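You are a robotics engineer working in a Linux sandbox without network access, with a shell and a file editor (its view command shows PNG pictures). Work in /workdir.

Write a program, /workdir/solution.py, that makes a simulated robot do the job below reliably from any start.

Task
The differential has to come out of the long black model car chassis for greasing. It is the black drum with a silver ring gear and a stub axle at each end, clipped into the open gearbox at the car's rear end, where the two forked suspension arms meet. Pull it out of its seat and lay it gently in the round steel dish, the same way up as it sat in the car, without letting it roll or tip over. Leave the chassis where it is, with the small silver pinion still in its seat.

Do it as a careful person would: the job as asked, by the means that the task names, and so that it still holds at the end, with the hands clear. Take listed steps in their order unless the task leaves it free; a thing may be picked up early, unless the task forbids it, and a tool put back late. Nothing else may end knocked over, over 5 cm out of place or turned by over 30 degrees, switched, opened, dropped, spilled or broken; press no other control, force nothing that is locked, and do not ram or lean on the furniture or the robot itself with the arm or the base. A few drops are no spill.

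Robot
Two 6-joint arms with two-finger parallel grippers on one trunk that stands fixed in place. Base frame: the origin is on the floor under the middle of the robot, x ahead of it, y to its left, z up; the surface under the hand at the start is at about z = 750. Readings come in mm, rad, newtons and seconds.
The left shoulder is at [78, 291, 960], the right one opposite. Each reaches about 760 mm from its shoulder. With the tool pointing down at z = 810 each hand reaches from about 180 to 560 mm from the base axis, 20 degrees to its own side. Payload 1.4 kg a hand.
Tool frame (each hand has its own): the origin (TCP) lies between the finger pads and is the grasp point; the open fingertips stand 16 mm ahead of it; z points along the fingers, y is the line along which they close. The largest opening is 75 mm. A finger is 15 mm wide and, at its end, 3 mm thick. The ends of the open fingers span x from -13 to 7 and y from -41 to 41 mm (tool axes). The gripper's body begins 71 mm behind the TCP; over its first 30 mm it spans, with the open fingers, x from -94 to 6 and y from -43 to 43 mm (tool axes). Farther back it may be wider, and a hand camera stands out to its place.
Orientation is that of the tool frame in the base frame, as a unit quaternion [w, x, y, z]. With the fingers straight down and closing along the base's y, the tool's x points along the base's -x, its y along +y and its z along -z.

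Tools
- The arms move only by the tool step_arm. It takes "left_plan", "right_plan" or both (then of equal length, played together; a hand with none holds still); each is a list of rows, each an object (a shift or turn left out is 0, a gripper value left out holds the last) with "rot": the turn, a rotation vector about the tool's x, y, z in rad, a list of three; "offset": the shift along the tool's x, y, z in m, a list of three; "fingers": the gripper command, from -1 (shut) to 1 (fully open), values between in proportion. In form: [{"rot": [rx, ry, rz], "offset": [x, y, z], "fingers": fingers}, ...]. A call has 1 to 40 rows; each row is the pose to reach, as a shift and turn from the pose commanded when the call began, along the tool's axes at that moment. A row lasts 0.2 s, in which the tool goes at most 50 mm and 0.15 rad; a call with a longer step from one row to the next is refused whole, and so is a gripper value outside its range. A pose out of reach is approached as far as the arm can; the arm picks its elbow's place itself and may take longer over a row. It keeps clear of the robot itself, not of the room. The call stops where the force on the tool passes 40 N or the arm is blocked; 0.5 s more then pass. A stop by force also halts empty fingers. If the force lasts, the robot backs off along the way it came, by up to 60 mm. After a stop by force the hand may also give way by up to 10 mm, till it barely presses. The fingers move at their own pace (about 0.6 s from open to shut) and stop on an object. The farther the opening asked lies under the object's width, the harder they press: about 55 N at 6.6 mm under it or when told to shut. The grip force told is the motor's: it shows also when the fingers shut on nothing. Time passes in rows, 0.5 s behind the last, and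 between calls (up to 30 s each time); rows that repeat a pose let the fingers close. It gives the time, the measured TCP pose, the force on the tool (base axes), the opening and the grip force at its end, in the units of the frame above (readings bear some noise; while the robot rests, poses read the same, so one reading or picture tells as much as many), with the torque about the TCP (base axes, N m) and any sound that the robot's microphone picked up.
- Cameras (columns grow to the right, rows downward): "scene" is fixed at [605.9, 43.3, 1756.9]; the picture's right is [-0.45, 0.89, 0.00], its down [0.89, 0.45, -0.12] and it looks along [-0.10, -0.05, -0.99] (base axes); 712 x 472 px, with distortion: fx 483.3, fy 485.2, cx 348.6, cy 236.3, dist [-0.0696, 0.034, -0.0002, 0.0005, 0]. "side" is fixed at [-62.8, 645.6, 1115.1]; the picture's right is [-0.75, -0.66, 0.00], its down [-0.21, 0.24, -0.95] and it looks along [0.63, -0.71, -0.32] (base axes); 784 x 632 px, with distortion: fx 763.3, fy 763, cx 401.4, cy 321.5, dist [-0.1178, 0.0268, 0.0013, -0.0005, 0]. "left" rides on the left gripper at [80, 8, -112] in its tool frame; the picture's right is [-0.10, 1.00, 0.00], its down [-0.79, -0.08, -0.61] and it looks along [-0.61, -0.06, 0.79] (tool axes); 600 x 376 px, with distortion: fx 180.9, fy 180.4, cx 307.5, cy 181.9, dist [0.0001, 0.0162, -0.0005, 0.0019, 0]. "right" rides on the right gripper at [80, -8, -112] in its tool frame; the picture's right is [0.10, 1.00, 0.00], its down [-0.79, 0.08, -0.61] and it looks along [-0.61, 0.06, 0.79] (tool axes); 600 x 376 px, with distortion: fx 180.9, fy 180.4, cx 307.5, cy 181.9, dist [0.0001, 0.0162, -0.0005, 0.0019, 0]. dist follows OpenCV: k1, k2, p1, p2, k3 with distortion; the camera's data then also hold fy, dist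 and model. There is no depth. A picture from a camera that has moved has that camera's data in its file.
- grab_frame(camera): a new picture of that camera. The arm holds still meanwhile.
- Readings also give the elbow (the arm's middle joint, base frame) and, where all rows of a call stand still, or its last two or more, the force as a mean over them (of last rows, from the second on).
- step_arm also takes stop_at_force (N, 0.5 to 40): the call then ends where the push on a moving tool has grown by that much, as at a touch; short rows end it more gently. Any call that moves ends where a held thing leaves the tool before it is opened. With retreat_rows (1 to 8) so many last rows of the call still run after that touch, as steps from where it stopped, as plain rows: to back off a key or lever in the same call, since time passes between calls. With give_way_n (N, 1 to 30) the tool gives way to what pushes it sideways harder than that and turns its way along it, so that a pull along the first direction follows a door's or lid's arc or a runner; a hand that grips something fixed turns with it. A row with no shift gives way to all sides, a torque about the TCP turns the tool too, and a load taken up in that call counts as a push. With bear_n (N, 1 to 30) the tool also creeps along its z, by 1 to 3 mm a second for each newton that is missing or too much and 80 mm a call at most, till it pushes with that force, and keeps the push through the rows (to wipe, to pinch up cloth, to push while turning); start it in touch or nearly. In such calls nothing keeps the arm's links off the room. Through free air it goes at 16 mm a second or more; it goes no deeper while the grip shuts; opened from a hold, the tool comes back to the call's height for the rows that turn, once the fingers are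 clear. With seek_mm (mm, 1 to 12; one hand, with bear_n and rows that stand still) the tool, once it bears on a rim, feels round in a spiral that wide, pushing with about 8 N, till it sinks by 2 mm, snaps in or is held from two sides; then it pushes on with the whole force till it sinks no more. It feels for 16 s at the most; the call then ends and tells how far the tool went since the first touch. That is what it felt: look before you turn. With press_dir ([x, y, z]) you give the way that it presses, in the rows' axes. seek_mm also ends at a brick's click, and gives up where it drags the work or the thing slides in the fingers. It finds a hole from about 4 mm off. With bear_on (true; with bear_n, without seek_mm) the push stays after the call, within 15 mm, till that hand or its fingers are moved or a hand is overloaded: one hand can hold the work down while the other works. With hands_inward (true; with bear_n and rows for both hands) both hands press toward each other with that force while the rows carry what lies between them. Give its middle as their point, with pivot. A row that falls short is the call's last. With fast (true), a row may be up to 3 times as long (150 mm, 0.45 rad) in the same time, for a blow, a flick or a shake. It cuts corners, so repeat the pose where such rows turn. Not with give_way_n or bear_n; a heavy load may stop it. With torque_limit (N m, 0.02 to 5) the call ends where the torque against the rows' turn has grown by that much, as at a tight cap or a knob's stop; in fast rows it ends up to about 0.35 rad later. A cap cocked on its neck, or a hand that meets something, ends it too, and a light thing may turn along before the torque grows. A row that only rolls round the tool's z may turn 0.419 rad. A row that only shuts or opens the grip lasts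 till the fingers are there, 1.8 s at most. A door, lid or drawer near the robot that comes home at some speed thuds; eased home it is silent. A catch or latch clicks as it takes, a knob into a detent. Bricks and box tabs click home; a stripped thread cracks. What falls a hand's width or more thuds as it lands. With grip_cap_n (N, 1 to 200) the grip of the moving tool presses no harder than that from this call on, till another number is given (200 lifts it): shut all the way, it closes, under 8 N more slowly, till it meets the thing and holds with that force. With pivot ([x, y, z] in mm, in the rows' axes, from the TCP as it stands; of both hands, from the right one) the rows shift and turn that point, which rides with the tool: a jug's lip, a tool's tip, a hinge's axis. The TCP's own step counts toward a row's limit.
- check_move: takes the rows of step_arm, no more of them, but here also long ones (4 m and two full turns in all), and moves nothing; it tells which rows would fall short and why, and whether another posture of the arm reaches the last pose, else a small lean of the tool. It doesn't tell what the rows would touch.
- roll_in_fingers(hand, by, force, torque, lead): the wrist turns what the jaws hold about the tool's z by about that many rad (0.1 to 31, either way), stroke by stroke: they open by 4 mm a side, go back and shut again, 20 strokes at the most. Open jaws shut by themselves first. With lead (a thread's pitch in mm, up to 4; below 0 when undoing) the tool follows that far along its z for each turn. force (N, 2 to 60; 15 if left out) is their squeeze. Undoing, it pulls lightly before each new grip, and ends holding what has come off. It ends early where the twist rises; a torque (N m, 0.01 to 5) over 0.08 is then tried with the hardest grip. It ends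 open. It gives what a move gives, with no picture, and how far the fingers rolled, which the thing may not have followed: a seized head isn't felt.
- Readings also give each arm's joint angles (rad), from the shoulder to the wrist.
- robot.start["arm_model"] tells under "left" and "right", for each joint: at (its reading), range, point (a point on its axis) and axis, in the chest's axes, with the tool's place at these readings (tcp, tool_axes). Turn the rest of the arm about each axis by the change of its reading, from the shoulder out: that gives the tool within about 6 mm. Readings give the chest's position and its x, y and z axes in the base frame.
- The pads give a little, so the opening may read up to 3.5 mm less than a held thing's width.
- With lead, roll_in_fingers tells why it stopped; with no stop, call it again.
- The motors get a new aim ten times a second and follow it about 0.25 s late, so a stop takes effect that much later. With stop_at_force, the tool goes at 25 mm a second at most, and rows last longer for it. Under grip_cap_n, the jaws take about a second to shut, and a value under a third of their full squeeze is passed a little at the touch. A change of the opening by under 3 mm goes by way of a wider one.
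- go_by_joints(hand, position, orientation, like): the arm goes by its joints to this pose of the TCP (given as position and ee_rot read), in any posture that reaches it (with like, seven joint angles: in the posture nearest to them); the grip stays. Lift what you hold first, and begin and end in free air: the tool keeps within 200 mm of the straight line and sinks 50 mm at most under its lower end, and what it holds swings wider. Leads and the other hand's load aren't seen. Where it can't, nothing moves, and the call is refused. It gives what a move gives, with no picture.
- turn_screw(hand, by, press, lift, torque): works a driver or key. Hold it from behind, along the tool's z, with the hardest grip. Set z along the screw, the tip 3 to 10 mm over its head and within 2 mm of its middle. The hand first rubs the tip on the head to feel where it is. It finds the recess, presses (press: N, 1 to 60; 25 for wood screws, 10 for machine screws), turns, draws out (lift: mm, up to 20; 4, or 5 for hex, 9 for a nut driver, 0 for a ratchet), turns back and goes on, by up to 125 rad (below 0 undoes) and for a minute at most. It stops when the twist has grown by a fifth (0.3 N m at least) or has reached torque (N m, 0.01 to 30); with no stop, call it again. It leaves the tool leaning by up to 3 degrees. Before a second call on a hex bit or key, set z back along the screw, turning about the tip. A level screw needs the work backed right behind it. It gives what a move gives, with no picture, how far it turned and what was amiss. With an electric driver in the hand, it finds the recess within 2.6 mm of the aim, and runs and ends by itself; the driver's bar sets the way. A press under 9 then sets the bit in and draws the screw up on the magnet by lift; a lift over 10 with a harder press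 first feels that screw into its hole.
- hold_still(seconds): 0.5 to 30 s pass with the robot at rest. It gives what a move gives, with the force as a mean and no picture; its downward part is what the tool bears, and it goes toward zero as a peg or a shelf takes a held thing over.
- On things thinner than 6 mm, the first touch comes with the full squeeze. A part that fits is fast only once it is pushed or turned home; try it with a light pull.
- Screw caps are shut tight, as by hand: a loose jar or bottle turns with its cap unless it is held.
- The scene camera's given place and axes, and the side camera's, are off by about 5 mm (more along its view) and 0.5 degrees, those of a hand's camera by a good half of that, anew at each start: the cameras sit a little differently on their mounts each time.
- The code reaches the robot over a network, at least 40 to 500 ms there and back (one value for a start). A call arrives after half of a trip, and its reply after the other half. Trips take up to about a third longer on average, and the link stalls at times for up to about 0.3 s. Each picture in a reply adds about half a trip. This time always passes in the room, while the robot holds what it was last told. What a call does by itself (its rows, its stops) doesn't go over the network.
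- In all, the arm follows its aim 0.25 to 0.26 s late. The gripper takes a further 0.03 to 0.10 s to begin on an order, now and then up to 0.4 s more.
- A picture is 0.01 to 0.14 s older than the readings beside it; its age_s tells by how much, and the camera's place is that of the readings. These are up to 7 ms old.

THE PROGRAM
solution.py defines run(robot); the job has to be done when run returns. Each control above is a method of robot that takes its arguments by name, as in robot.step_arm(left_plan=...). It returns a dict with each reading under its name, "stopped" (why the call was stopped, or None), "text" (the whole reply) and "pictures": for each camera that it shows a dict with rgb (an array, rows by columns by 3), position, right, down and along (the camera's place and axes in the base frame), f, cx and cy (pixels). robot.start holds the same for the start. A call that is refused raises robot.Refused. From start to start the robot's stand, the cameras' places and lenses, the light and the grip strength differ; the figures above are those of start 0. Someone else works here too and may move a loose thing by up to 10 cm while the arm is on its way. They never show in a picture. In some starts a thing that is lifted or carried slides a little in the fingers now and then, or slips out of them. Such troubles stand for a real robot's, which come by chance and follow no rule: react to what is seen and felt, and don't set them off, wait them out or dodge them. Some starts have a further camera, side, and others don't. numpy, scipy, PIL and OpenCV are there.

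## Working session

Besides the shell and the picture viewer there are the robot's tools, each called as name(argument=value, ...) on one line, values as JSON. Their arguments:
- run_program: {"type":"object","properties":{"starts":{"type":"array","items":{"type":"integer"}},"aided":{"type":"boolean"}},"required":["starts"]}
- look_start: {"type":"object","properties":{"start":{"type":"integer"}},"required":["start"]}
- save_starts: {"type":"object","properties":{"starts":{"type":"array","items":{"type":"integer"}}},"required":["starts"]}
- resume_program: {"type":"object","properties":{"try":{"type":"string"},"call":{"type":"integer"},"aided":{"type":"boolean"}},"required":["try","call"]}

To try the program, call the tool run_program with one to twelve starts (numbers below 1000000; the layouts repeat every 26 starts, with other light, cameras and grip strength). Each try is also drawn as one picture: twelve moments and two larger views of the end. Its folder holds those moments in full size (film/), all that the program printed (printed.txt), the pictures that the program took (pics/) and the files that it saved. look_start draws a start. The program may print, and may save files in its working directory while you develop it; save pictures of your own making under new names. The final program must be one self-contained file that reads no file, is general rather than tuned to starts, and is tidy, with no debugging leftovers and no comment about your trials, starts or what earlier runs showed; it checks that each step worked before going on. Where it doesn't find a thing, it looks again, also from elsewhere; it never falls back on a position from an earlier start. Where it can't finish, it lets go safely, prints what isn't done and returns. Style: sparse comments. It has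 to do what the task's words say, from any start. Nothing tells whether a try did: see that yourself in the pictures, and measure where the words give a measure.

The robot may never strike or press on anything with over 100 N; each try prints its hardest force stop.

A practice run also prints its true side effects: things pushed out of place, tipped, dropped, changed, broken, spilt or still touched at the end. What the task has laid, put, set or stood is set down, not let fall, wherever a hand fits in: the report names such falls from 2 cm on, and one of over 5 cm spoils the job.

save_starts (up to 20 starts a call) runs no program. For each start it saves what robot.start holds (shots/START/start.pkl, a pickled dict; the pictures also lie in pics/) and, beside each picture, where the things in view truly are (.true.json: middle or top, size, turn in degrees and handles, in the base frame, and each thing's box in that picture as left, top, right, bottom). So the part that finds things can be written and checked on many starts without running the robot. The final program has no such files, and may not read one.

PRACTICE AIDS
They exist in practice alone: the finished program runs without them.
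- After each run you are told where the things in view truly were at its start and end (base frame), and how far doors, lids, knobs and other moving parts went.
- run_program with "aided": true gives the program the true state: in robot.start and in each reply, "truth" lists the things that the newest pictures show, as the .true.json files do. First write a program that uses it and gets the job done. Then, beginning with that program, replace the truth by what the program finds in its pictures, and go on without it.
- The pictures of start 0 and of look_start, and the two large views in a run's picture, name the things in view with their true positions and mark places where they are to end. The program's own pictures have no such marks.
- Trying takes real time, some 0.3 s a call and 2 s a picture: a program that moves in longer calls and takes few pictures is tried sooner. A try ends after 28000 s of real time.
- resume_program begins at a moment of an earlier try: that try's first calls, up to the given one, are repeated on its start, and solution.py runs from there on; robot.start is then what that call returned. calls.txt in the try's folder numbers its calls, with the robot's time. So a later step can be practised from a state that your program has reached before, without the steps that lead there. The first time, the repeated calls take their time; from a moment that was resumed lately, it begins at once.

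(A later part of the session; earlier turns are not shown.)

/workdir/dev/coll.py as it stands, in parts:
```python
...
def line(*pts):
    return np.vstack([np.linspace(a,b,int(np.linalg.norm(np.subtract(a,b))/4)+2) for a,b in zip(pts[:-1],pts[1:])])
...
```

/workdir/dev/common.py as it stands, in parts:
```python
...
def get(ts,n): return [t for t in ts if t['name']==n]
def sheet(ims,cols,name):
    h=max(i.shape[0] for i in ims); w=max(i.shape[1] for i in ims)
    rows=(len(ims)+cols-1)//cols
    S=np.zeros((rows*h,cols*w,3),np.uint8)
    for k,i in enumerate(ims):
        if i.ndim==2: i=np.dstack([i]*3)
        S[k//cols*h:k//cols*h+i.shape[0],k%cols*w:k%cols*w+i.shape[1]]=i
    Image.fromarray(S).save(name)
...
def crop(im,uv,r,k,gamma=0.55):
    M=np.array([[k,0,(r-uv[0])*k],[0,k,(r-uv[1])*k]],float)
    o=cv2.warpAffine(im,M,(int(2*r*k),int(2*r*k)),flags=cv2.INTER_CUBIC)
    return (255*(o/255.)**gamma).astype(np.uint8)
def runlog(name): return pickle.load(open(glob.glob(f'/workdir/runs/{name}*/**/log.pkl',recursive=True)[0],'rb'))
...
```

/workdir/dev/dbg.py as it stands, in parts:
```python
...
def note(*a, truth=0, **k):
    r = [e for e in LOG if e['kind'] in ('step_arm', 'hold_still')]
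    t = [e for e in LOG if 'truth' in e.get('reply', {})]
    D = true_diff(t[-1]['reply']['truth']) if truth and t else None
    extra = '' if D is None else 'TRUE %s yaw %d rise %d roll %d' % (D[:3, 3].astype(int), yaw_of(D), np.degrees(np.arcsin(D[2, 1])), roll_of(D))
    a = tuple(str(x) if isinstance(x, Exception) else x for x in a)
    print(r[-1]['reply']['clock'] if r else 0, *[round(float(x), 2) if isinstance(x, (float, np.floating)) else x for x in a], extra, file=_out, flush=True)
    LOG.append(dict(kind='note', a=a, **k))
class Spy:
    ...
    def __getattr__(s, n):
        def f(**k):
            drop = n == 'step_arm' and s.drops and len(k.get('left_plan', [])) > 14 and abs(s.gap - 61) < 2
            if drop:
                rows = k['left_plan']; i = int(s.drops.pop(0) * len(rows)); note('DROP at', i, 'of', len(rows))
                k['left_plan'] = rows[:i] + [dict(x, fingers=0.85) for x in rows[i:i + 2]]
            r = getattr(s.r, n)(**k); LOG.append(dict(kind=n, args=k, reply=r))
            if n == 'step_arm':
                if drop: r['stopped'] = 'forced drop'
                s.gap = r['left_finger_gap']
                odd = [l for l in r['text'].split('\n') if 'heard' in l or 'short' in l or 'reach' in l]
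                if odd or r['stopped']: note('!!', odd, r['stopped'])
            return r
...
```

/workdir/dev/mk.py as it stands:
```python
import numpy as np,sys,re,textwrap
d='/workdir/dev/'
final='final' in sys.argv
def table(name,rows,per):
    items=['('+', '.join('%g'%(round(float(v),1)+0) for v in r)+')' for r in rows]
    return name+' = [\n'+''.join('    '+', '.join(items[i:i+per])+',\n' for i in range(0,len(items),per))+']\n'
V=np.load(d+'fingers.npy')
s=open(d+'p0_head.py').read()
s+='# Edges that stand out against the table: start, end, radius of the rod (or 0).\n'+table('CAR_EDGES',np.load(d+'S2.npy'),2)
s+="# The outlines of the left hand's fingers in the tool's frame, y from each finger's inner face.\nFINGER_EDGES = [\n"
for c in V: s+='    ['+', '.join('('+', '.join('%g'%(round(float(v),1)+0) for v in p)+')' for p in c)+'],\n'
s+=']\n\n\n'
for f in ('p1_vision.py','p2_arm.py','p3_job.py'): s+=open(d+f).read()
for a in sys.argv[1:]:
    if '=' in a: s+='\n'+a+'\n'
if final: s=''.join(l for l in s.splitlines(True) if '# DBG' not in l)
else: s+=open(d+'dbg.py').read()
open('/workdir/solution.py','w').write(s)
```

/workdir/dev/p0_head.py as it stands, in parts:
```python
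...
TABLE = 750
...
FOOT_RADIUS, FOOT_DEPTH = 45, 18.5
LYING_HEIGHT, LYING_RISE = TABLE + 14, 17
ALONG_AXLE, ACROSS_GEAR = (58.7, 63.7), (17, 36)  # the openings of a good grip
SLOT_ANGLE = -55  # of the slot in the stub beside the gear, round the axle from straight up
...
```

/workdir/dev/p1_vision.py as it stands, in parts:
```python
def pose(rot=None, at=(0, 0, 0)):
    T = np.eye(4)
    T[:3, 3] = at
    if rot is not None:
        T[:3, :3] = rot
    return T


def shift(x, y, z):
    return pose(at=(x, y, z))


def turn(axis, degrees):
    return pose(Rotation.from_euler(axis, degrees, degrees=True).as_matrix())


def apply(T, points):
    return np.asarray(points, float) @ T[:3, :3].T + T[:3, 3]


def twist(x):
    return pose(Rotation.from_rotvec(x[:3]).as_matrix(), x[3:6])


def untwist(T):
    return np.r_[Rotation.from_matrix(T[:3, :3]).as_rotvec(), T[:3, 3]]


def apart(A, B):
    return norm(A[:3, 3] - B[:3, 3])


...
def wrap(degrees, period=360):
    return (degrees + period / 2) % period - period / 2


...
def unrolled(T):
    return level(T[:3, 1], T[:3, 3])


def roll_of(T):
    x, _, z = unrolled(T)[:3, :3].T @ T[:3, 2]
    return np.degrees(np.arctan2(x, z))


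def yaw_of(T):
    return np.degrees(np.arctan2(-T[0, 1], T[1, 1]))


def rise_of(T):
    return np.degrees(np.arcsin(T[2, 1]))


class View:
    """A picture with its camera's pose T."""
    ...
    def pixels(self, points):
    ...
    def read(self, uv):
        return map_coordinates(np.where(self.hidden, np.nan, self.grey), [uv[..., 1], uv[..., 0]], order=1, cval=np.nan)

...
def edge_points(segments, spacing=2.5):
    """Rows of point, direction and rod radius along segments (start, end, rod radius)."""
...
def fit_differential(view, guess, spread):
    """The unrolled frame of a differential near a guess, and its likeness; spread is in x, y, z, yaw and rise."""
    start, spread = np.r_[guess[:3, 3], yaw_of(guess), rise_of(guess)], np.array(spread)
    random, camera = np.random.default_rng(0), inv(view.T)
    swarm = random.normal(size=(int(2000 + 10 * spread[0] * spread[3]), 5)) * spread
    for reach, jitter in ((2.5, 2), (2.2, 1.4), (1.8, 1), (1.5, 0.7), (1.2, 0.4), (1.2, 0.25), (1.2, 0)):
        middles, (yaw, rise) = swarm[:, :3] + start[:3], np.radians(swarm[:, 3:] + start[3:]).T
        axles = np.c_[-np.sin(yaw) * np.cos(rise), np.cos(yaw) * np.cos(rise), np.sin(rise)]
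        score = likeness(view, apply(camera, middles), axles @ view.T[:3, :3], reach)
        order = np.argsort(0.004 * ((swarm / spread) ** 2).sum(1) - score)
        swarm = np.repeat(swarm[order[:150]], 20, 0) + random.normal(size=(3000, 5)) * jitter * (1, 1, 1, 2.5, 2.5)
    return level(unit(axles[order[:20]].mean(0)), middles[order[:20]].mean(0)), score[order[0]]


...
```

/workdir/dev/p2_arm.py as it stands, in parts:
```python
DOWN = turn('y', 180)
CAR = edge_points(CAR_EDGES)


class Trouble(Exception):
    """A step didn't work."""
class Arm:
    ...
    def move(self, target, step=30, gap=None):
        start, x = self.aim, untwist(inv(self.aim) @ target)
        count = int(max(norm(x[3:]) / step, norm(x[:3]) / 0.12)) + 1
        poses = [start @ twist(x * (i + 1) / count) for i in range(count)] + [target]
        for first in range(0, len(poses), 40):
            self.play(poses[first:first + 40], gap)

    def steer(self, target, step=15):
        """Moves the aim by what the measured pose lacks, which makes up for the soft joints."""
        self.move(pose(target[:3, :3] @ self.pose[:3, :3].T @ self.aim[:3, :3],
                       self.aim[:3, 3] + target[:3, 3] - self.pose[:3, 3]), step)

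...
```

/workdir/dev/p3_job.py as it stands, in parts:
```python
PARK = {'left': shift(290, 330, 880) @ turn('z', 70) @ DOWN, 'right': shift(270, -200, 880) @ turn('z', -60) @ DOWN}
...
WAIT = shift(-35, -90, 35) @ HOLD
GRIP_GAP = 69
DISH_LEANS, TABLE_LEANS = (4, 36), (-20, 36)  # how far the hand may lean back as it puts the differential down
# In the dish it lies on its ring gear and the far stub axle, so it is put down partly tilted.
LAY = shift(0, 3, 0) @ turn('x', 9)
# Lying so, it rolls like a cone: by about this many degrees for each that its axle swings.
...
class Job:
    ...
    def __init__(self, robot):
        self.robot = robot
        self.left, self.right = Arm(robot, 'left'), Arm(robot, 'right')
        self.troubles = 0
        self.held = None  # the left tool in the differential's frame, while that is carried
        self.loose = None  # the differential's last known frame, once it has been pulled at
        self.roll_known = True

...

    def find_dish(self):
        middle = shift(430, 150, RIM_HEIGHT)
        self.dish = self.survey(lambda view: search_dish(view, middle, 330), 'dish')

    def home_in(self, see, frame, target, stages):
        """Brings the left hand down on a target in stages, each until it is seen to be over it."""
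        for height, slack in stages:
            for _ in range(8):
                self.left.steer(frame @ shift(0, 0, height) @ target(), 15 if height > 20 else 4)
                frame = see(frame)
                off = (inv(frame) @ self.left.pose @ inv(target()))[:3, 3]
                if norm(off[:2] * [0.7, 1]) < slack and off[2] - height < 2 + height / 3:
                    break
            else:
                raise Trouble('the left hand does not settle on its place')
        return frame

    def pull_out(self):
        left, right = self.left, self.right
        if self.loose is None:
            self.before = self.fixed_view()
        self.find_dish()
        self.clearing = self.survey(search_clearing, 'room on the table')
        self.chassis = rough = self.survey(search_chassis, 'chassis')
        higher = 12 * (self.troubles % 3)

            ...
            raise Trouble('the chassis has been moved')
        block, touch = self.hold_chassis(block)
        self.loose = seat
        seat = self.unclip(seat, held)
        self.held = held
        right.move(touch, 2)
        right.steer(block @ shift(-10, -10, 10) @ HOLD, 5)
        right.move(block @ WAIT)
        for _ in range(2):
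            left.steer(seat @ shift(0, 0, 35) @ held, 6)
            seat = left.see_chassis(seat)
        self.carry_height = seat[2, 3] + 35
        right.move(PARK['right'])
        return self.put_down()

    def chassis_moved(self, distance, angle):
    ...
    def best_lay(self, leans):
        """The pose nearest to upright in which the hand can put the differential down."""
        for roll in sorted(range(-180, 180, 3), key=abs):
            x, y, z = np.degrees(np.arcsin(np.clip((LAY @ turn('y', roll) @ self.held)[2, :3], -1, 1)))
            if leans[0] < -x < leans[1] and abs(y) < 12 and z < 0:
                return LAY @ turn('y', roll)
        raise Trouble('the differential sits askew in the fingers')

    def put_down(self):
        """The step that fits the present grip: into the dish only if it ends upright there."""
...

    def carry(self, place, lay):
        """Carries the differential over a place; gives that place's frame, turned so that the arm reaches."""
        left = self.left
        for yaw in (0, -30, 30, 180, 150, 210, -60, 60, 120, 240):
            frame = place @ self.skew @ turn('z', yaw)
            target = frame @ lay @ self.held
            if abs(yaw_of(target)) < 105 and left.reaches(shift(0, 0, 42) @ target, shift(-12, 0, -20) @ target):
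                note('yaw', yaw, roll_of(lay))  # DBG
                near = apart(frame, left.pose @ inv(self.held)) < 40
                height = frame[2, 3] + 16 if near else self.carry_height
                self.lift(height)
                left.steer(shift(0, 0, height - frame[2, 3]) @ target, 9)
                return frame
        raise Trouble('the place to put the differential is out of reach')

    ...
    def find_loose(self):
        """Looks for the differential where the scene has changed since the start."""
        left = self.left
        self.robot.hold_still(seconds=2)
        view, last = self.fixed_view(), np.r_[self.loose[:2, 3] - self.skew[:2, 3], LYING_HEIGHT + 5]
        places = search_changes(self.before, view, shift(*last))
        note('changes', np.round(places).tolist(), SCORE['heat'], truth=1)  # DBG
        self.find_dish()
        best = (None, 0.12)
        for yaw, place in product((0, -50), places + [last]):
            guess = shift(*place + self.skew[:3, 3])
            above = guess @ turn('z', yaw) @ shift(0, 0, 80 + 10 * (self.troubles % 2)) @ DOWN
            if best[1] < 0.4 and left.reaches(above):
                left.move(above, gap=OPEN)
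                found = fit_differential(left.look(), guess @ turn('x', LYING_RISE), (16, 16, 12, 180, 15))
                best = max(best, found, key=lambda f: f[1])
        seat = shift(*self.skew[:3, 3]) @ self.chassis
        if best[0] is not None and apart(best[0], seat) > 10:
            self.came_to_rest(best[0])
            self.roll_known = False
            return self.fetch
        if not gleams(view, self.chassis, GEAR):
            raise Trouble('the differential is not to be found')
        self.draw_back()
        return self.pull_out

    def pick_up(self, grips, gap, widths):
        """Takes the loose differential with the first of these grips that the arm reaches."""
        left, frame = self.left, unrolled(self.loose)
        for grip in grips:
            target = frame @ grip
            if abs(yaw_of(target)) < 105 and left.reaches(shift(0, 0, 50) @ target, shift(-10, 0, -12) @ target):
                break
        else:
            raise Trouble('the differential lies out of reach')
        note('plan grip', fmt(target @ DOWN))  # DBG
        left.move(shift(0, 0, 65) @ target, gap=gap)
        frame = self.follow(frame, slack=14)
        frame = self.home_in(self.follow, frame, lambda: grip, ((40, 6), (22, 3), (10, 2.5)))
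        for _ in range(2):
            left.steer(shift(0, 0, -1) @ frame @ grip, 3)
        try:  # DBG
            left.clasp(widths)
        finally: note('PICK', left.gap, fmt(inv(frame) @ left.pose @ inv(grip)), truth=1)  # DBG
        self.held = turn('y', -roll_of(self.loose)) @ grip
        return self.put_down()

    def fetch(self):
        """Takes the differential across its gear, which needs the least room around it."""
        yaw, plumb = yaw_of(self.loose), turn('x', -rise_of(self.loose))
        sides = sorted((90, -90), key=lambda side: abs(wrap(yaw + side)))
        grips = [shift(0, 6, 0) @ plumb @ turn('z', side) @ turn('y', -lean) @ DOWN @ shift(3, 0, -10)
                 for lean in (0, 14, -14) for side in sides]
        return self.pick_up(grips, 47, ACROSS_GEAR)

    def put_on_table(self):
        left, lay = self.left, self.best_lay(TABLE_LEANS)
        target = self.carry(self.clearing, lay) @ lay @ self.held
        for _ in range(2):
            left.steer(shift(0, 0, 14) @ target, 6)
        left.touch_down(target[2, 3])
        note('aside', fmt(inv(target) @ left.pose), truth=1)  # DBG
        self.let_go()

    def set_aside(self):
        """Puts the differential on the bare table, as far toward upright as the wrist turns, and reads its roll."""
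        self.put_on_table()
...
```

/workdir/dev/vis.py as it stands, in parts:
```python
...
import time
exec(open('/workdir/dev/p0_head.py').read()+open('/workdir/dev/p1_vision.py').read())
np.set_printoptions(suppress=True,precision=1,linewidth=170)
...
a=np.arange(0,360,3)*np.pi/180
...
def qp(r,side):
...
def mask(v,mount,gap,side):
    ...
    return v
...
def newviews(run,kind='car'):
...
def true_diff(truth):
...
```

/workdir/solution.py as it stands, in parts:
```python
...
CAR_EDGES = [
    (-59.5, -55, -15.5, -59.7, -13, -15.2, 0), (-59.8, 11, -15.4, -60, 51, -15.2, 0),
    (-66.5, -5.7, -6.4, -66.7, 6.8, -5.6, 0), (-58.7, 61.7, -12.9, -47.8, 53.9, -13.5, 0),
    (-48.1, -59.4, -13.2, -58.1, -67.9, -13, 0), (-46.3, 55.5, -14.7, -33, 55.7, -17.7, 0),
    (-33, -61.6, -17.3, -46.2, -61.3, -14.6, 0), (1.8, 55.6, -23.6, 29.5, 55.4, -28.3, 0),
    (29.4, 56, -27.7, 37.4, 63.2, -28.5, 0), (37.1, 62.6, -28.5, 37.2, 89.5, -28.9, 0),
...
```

View /tmp/a.png

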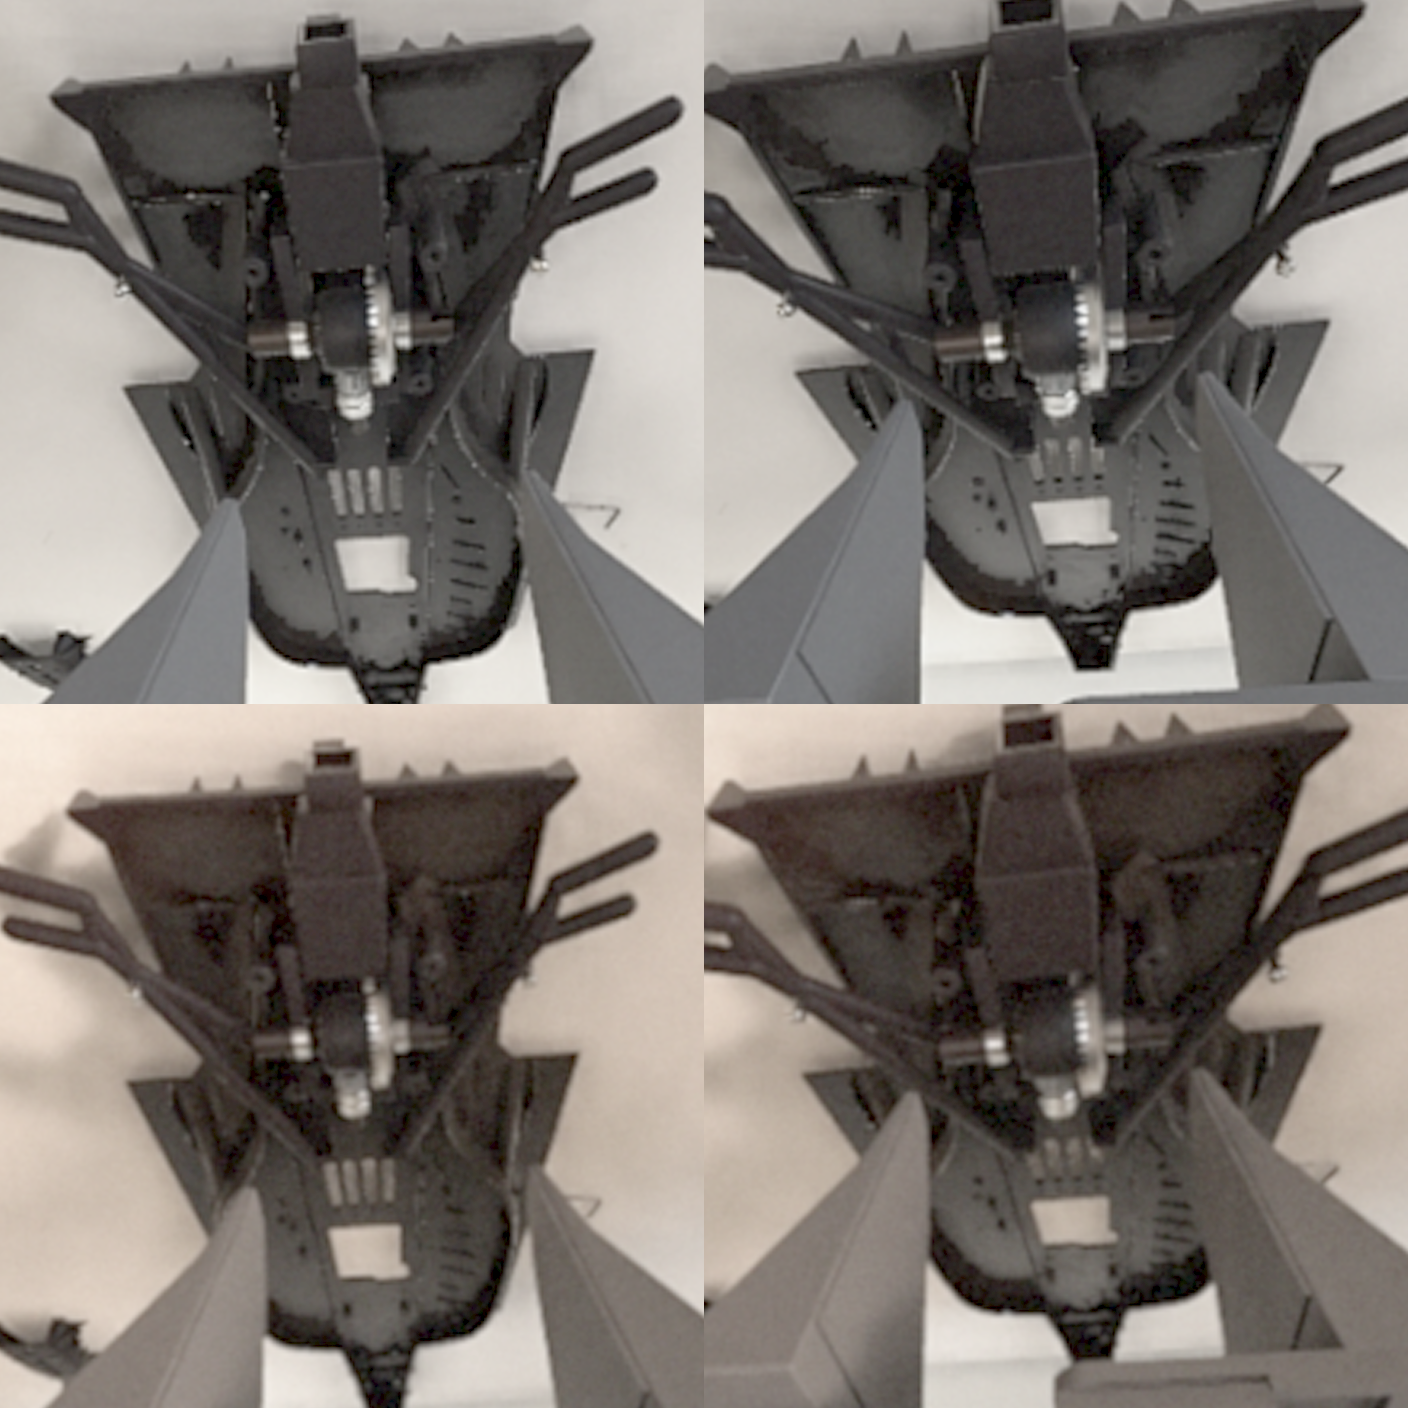

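```bash
cd /workdir/dev; cat > t.py <<'E'
from vis import *
import sys
for run in ['025_start22','025_start24','025_start25','024_start22']:
    L=runlog(run); P=qp(L[0]['reply'],'left'); aim=P.copy(); line=[]; n=0
    for e in L:
        if e['kind']=='step_arm':
            r=e['reply']; P=qp(r,'left')
            if 'left_plan' in e['args']:
                row=e['args']['left_plan'][-1]; old=aim; aim=aim@twist(np.r_[row['rot'],np.multiply(row['offset'],1000)])
                if r['stopped']: aim=P.copy(); line.append('S')
                if 'out of reach' in r['text']:
                    n=5; line.append('\n R '+r['text'].split('short by')[1].split(')')[0])
                if n>0: n-=1; line.append(str((aim[:3,3]-P[:3,3]).round().astype(int).tolist())+'%.0f'%np.degrees(norm(untwist(inv(aim)@P)[:3])))
    print(run,' '.join(line))
E
python3 t.py
```

```text
025_start22 S 
 R  0.0 mm and 0.052 rad [-11, 9, -21]3 [5, -3, 3]2 [3, -6, 13]3 [0, -2, -8]4 [1, -3, 1]3 
 R  4.0 mm and 0.0 rad [-23, 11, -13]12 [-6, 2, 7]6 [-4, 0, 7]6 
 R  8.0 mm and 0.0 rad [-4, 1, 15]7 [11, -7, 20]4 [10, -9, -2]5 [7, -9, -2]4 [11, -8, 8]3
025_start24 S 
 R  0.0 mm and 0.052 rad [8, 3, -62]3 [3, -3, 6]4 [-8, -3, 2]3 [-1, -4, -13]3 [-8, 5, -4]4 
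 R  14.0 mm and 0.035 rad [-6, -10, 22]4 [-6, -9, 19]4 [-6, -9, 17]4 [-8, -6, 8]3 [-10, -6, 7]3
025_start25 S S 
 R  3.0 mm and 0.052 rad [-6, 3, 9]7 
 R  3.0 mm and 0.052 rad [-10, 4, 10]10 [-8, 4, 9]9 [-5, 3, 10]8 [-5, 3, 8]8 [-6, 3, 6]8 
 R  8.0 mm and 0.0 rad [-2, 2, 39]9 [11, 2, 30]7 [2, 3, 24]11 [11, 1, 27]8 [13, 0, 31]7 S
024_start22 S S 
 R  4.0 mm and 0.052 rad [-17, 4, -1]9 [-16, 3, 0]9 
 R  8.0 mm and 0.0 rad [-11, 3, 57]9
```

```bash
cd /workdir/dev; cat > t.py <<'E'
from vis import *
# overlay candidate ridges on a close-up
R=np.array([(60,10,-2,-35,60,-1,0),(60,-12,-2,-41,-69,1,0),(-62,-9,0,-18,-14,5,0),(-62,9,0,-18,12,5,0),(-18,-16,3,30,-16,3,0),(-18,16,3,30,16,3,0),(-45,0,5,30,0,5,0)],float)
M=edge_points(R,3)
ims=[]
for run,cam,k in (('025_start26','left',0),('025_start26','right',1),('025_start25','left',3),('025_start25','right',0)):
    _,_,v,T=[x for x in newviews(run) if x[1]==cam][k]
    c=v.pixels(T[:3,3]); r=120; kk=2.6; o=crop(v.lens['rgb'],c,r,kk,0.5).copy()
    for p in (v.pixels(apply(T,M[:,:3]))-c+r)*kk: cv2.circle(o,tuple(int(a) for a in p),1,(0,255,0),-1)
    ims.append(o)
sheet(ims,2,'/tmp/a.png')
E
python3 t.py
```

```text
(no output)
```

View /tmp/a.png

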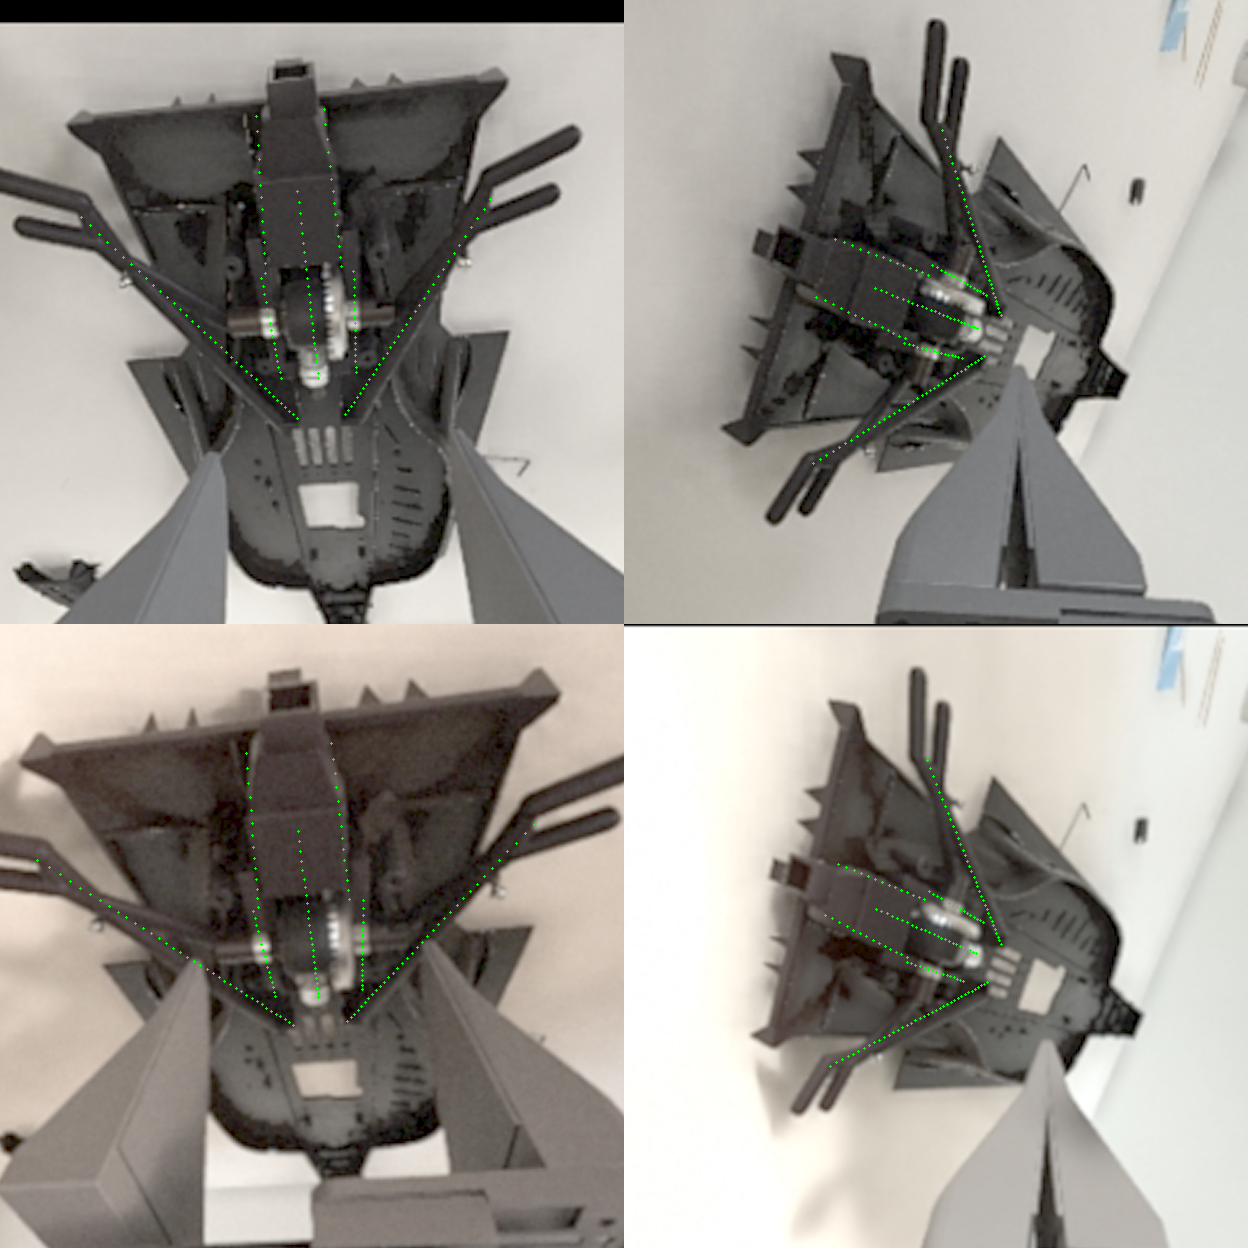

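```bash
cd /workdir/dev; cat > ed.py <<'E'
class F:
    def __init__(s,n): s.n=n; s.s=open('/workdir/dev/'+n).read()
    def __enter__(s): return s
    def __exit__(s,*a):
        if a[0] is None: open('/workdir/dev/'+s.n,'w').write(s.s)
    def rep(s,a,b):
        assert s.s.count(a)==1,(s.s.count(a),a)
        s.s=s.s.replace(a,b)
    def span(s,a,b,t):
        i=s.s.index(a); j=s.s.index(b,i) if b else len(s.s); s.s=s.s[:i]+t+s.s[j:]
E
python3 - <<'E'
from ed import F
with F('p0_head.py') as f:
    f.rep("ALONG_AXLE, ACROSS_GEAR = (58.7, 63.7), (17, 36)","ALONG_AXLE, ACROSS_AXLE = (58.7, 63.7), (4, 36)")
    f.s+='''# The tops of the suspension arms, the block and the gearbox: start, end, 0.
RIDGES = [(60, 10, -2, -35, 60, -1, 0), (60, -12, -2, -41, -69, 1, 0), (-62, -9, 0, 30, -17, 4, 0),
          (-62, 9, 0, 30, 17, 4, 0), (-45, 0, 5, 30, 0, 5, 0)]
'''
with F('p1_vision.py') as f:
    f.rep("        middles, (yaw, rise) = swarm","        swarm[:, 2] = np.clip(swarm[:, 2], -2.5 * spread[2], 2.5 * spread[2])\n        middles, (yaw, rise) = swarm")
with F('p2_arm.py') as f:
    f.rep("CAR = edge_points(CAR_EDGES)\n","CAR = edge_points(CAR_EDGES)\nOBSTACLES = np.vstack([CAR, edge_points(RIDGES)])[:, :3]\n")
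with F('p3_job.py') as f:
    f.span("        for height, slack in stages:","    def pull_out",'''        left, stalled = self.left, 0
        for height, slack in stages:
            for _ in range(8):
                goal, before = frame @ shift(0, 0, height) @ target(), left.pose[2, 3]
                left.steer(goal, 15 if height > 20 else 4)
                lack = left.pose[2, 3] - goal[2, 3]
                stalled = stalled + lack if lack > max(0.6 * (before - goal[2, 3]), 0) else 0
                if stalled > 14:
                    raise Trouble('something is in the way of the left hand')
                frame = see(frame)
                off = (inv(frame) @ left.pose @ inv(target()))[:3, 3]
                if norm(off[:2] * [0.7, 1]) < slack and off[2] - height < 2 + height / 3:
                    break
            else:
                raise Trouble('the left hand does not settle on its place')
        return frame

''')
    f.rep("        right.move(PARK['right'])\n        return self.put_down()","        right.move(PARK['right'])\n        left.steer(seat @ shift(-105, 0, 35) @ held, 9)  # the shortest way off the car\n        return self.put_down()")
    f.rep("self.troubles = 0\n","self.troubles = self.misses = 0\n")
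    f.rep('''        for roll in sorted(range(-180, 180, 3), key=abs):
            x, y, z = np.degrees(np.arcsin(np.clip((LAY @ turn('y', roll) @ self.held)[2, :3], -1, 1)))
            if leans[0] < -x < leans[1] and abs(y) < 12 and z < 0:
                return LAY @ turn('y', roll)
''','''        for rise, roll in product((0, -10, 10, -20, 20, -35, 35), sorted(range(-180, 180, 3), key=abs)):
            lay = LAY @ turn('x', rise) @ turn('y', roll)
            x, y, z = np.degrees(np.arcsin(np.clip((lay @ self.held)[2, :3], -1, 1)))
            if leans[0] < -x < leans[1] and abs(y) < 12 and z < 0:
                return lay
''')
    f.rep('''        for _ in range(2):
            left.steer(shift(0, 0, -1) @ frame @ grip, 3)
''','''        goal = shift(0, 0, -1) @ frame @ grip
        left.steer(goal, 3)
        if left.pose[2, 3] > goal[2, 3] + 7.5:
            raise Trouble('something is in the way of the left hand')
        left.steer(goal, 3)
''')
    f.rep("        self.held = turn('y', -roll_of(self.loose)) @ grip\n","        self.held, self.misses = turn('y', -roll_of(self.loose)) @ grip, 0\n")
    f.span("    def fetch(self):","    def put_on_table",'''    def fetch(self):
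        """Takes the differential across its axle, at the place with the most room around it."""
        frame, plumb = unrolled(self.loose), turn('x', -rise_of(self.loose))
        obstacles = apply(inv(frame) @ self.as_seen(self.chassis), OBSTACLES)

        def room(place):
            y, gap, merit = place
            fingers = list(product((-gap / 2 - 3, gap / 2 + 3), (-6, 0, 6), (-6, 2, 10, 18)))
            return min(norm(apply(shift(0, y, 0) @ plumb, fingers)[:, None] - obstacles, axis=2).min(), 14) + merit

        y, gap, _ = sorted(CROSS_GRIPS, key=room, reverse=True)[self.misses % len(CROSS_GRIPS)]
        note('fetch', y, [round(room(p)) for p in CROSS_GRIPS])  # DBG
        self.misses += 1
        sides = sorted((90, -90), key=lambda side: abs(wrap(yaw_of(frame) + side)))
        grips = [shift(0, y, 0) @ plumb @ turn('z', side) @ turn('y', -lean) @ DOWN @ shift(3, 0, -10)
                 for lean in (0, 14, -14) for side in sides]
        return self.pick_up(grips, gap, ACROSS_AXLE)

''')
    f.rep("GRIP_GAP = 69\n","GRIP_GAP = 69\n# Where a loose differential can be taken across its axle: place along it, opening, merit.\nCROSS_GRIPS = [(6, 47, 3), (24, 26, 2), (-6, 34, 1), (-24, 24, 0)]\n")
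    f.rep("    def find_dish(self):",'''    def as_seen(self, frame):
        """A frame from the fixed cameras, roughly as the left hand sees it."""
        return pose(self.skew[:3, :3] @ frame[:3, :3], frame[:3, 3] + self.skew[:3, 3])

    def find_dish(self):''')
    f.rep("frame = place @ self.skew @ turn('z', yaw)","frame = self.as_seen(place) @ turn('z', yaw)")
    f.rep("        seat = shift(*self.skew[:3, 3]) @ self.chassis\n        if best[0] is not None and apart(best[0], seat) > 10:","        if best[0] is not None and apart(best[0], self.as_seen(self.chassis)) > 10:")
E
cat > t.py <<'E'
from vis import *
for run in ['025_start22','025_start24','025_start25','021_start19']:
    L=runlog(run); on=False; 
    for e in L:
        if e['kind'] in('start','step_arm','hold_still') and 'left_position' in e['reply']: rd=e['reply']
        if 'truth' in e.get('reply',{}) and true_diff(e['reply']['truth']) is not None: D=true_diff(e['reply']['truth'])
        if e['kind']=='grab_frame': last=e
        if e['kind']=='note' and e['a'][0]=='car' and e['a'][1]=='left': mount=e['mount']
        if e['kind']=='note' and e['a'][0]=='changes': on=True; n=0; pl=e['a'][1]
        if e['kind']=='note' and e['a'][0]=='rest': on=False
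        if e['kind']=='note' and e['a'][0]=='diff' and on and n==0:
            n+=1
            v=mask(View(last['reply']['pictures']['left']),mount,75,'left'); g=shift(*pl[0])
            out=[]
            for rise,sp in ((17,15),(17,5),(0,25),(-20,15)):
                t=time.time(); T,s=fit_differential(v,g@turn('x',rise),(16,16,12,180,sp))
                out.append('%.2f %s %d %d'%(s,(T[:3,3]-D[:3,3]).round().astype(int),wrap(yaw_of(T)-yaw_of(D)),rise_of(T)))
            print(run[-2:],D[:3,3].round(),'rise %d'%rise_of(D),' | '.join(out),'%.1fs'%(time.time()-t))
E
python3 t.py
```

```text
22 [391. 102. 764.] rise 17 0.74 [  2 -11   5] -2 13 | 0.74 [  2 -11   6] -2 14 | 0.74 [  2 -11   5] -2 14 | 0.74 [  2 -11   6] -2 13 1.4s
22 [386. 103. 764.] rise 16 0.78 [  2 -11   7] -2 12 | 0.78 [  2 -11   6] -2 12 | 0.78 [  2 -11   6] -2 11 | 0.78 [  2 -11   6] -2 11 1.1s
22 [395. 112. 764.] rise 16 -0.04 [32 -9  2] 97 14 | -0.03 [ 24 -11  18] 90 16 | 0.79 [  2 -10   3] -2 10 | 0.64 [  3 -10  -8] -3 5 1.2s
22 [378. 111. 764.] rise 16 -0.07 [ 62  -4 -23] -15 43 | 0.33 [  6 -10  -4] -9 5 | 0.02 [ 58   1 -16] 5 65 | -0.03 [88 43 32] -101 -17 1.2s
22 [378. 111. 764.] rise 16 -0.20 [ 62  -6 -19] -9 31 | -0.12 [110 -67  26] 175 25 | -0.16 [ 30 -16  15] 51 -12 | -0.16 [ 30 -16  14] 51 -13 1.4s
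22 [378. 111. 764.] rise 16 -0.03 [ 10 -10 -13] -16 -3 | -0.25 [ 44 -10  -9] -49 17 | -0.20 [81 -3 -9] -107 60 | -0.24 [ 35 -16   8] 46 -22 1.2s
22 [378. 111. 764.] rise 16 -0.07 [46  5  2] -13 79 | -0.28 [60 -2 17] -99 24 | -0.20 [79 -2 -4] -104 59 | -0.21 [ 35 -16  -2] 52 -9 1.2s
22 [378. 111. 764.] rise 16 0.06 [ 10 -10  -9] -16 3 | -0.28 [ 45 -11 -15] -51 12 | -0.22 [80 -1 -6] -102 60 | -0.23 [ 32 -17  15] 51 -16 1.3s
24 [423.  98. 764.] rise 16 0.23 [-6 -4  7] 0 12 | 0.23 [-6 -4  6] 0 12 | 0.23 [-6 -4  6] 0 12 | 0.23 [-6 -4  6] 0 12 1.3s
24 [419. 147. 764.] rise 16 0.45 [-8 -3 16] 0 19 | 0.45 [-7 -3 16] 0 19 | 0.45 [-7 -3 16] 0 19 | 0.44 [-9 -4 19] 0 19 1.5s
25 [343. 190. 775.] rise -31 0.16 [-6 -2 16] -149 -7 | 0.12 [-5 -4 15] -156 8 | 0.24 [-4 -2 10] -1 -31 | 0.26 [-5 -3 13] -3 -35 1.2s
25 [342. 185. 768.] rise 16 0.63 [-1 -5  5] -3 11 | 0.63 [-1 -5  5] -3 12 | 0.63 [-1 -5  5] -3 10 | 0.63 [ 0 -5  3] -3 10 1.5s
25 [440. 248. 764.] rise 17 0.71 [ 1 -2  3] -3 11 | 0.71 [ 1 -2  3] -3 11 | 0.71 [ 1 -2  2] -3 11 | 0.71 [ 2 -2  1] -3 11 1.4s
19 [444.  19. 794.] rise 19 0.15 [-1 -7 -4] 0 12 | 0.15 [-1 -7 -5] 0 11 | 0.15 [-1 -7 -5] 0 11 | 0.06 [  6  -8 -20] 0 11 1.2s
```

```bash
cd /workdir/dev; python3 - <<'E'
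from ed import F
with F('p3_job.py') as f:
    f.rep("guess @ turn('x', LYING_RISE), (16, 16, 12, 180, 15))","guess, (16, 16, 12, 180, 25))")
with F('p0_head.py') as f:
    f.rep("LYING_HEIGHT, LYING_RISE = TABLE + 14, 17","LYING_HEIGHT = TABLE + 14")
with F('dbg.py') as f:
    f.rep("> 14 and abs(s.gap - 61) < 2\n","> 11 and abs(s.gap - 61) < 2\n            if drop and s.drops[0] > 1: s.drops[0] -= 1; drop = False\n")
E
python3 - <<'E'
import pickle,glob
E
python3 mk.py "DROPS=[0.15,0.3,0.45,0.6,0.75,1.8]"
```

```text
(no output)
```

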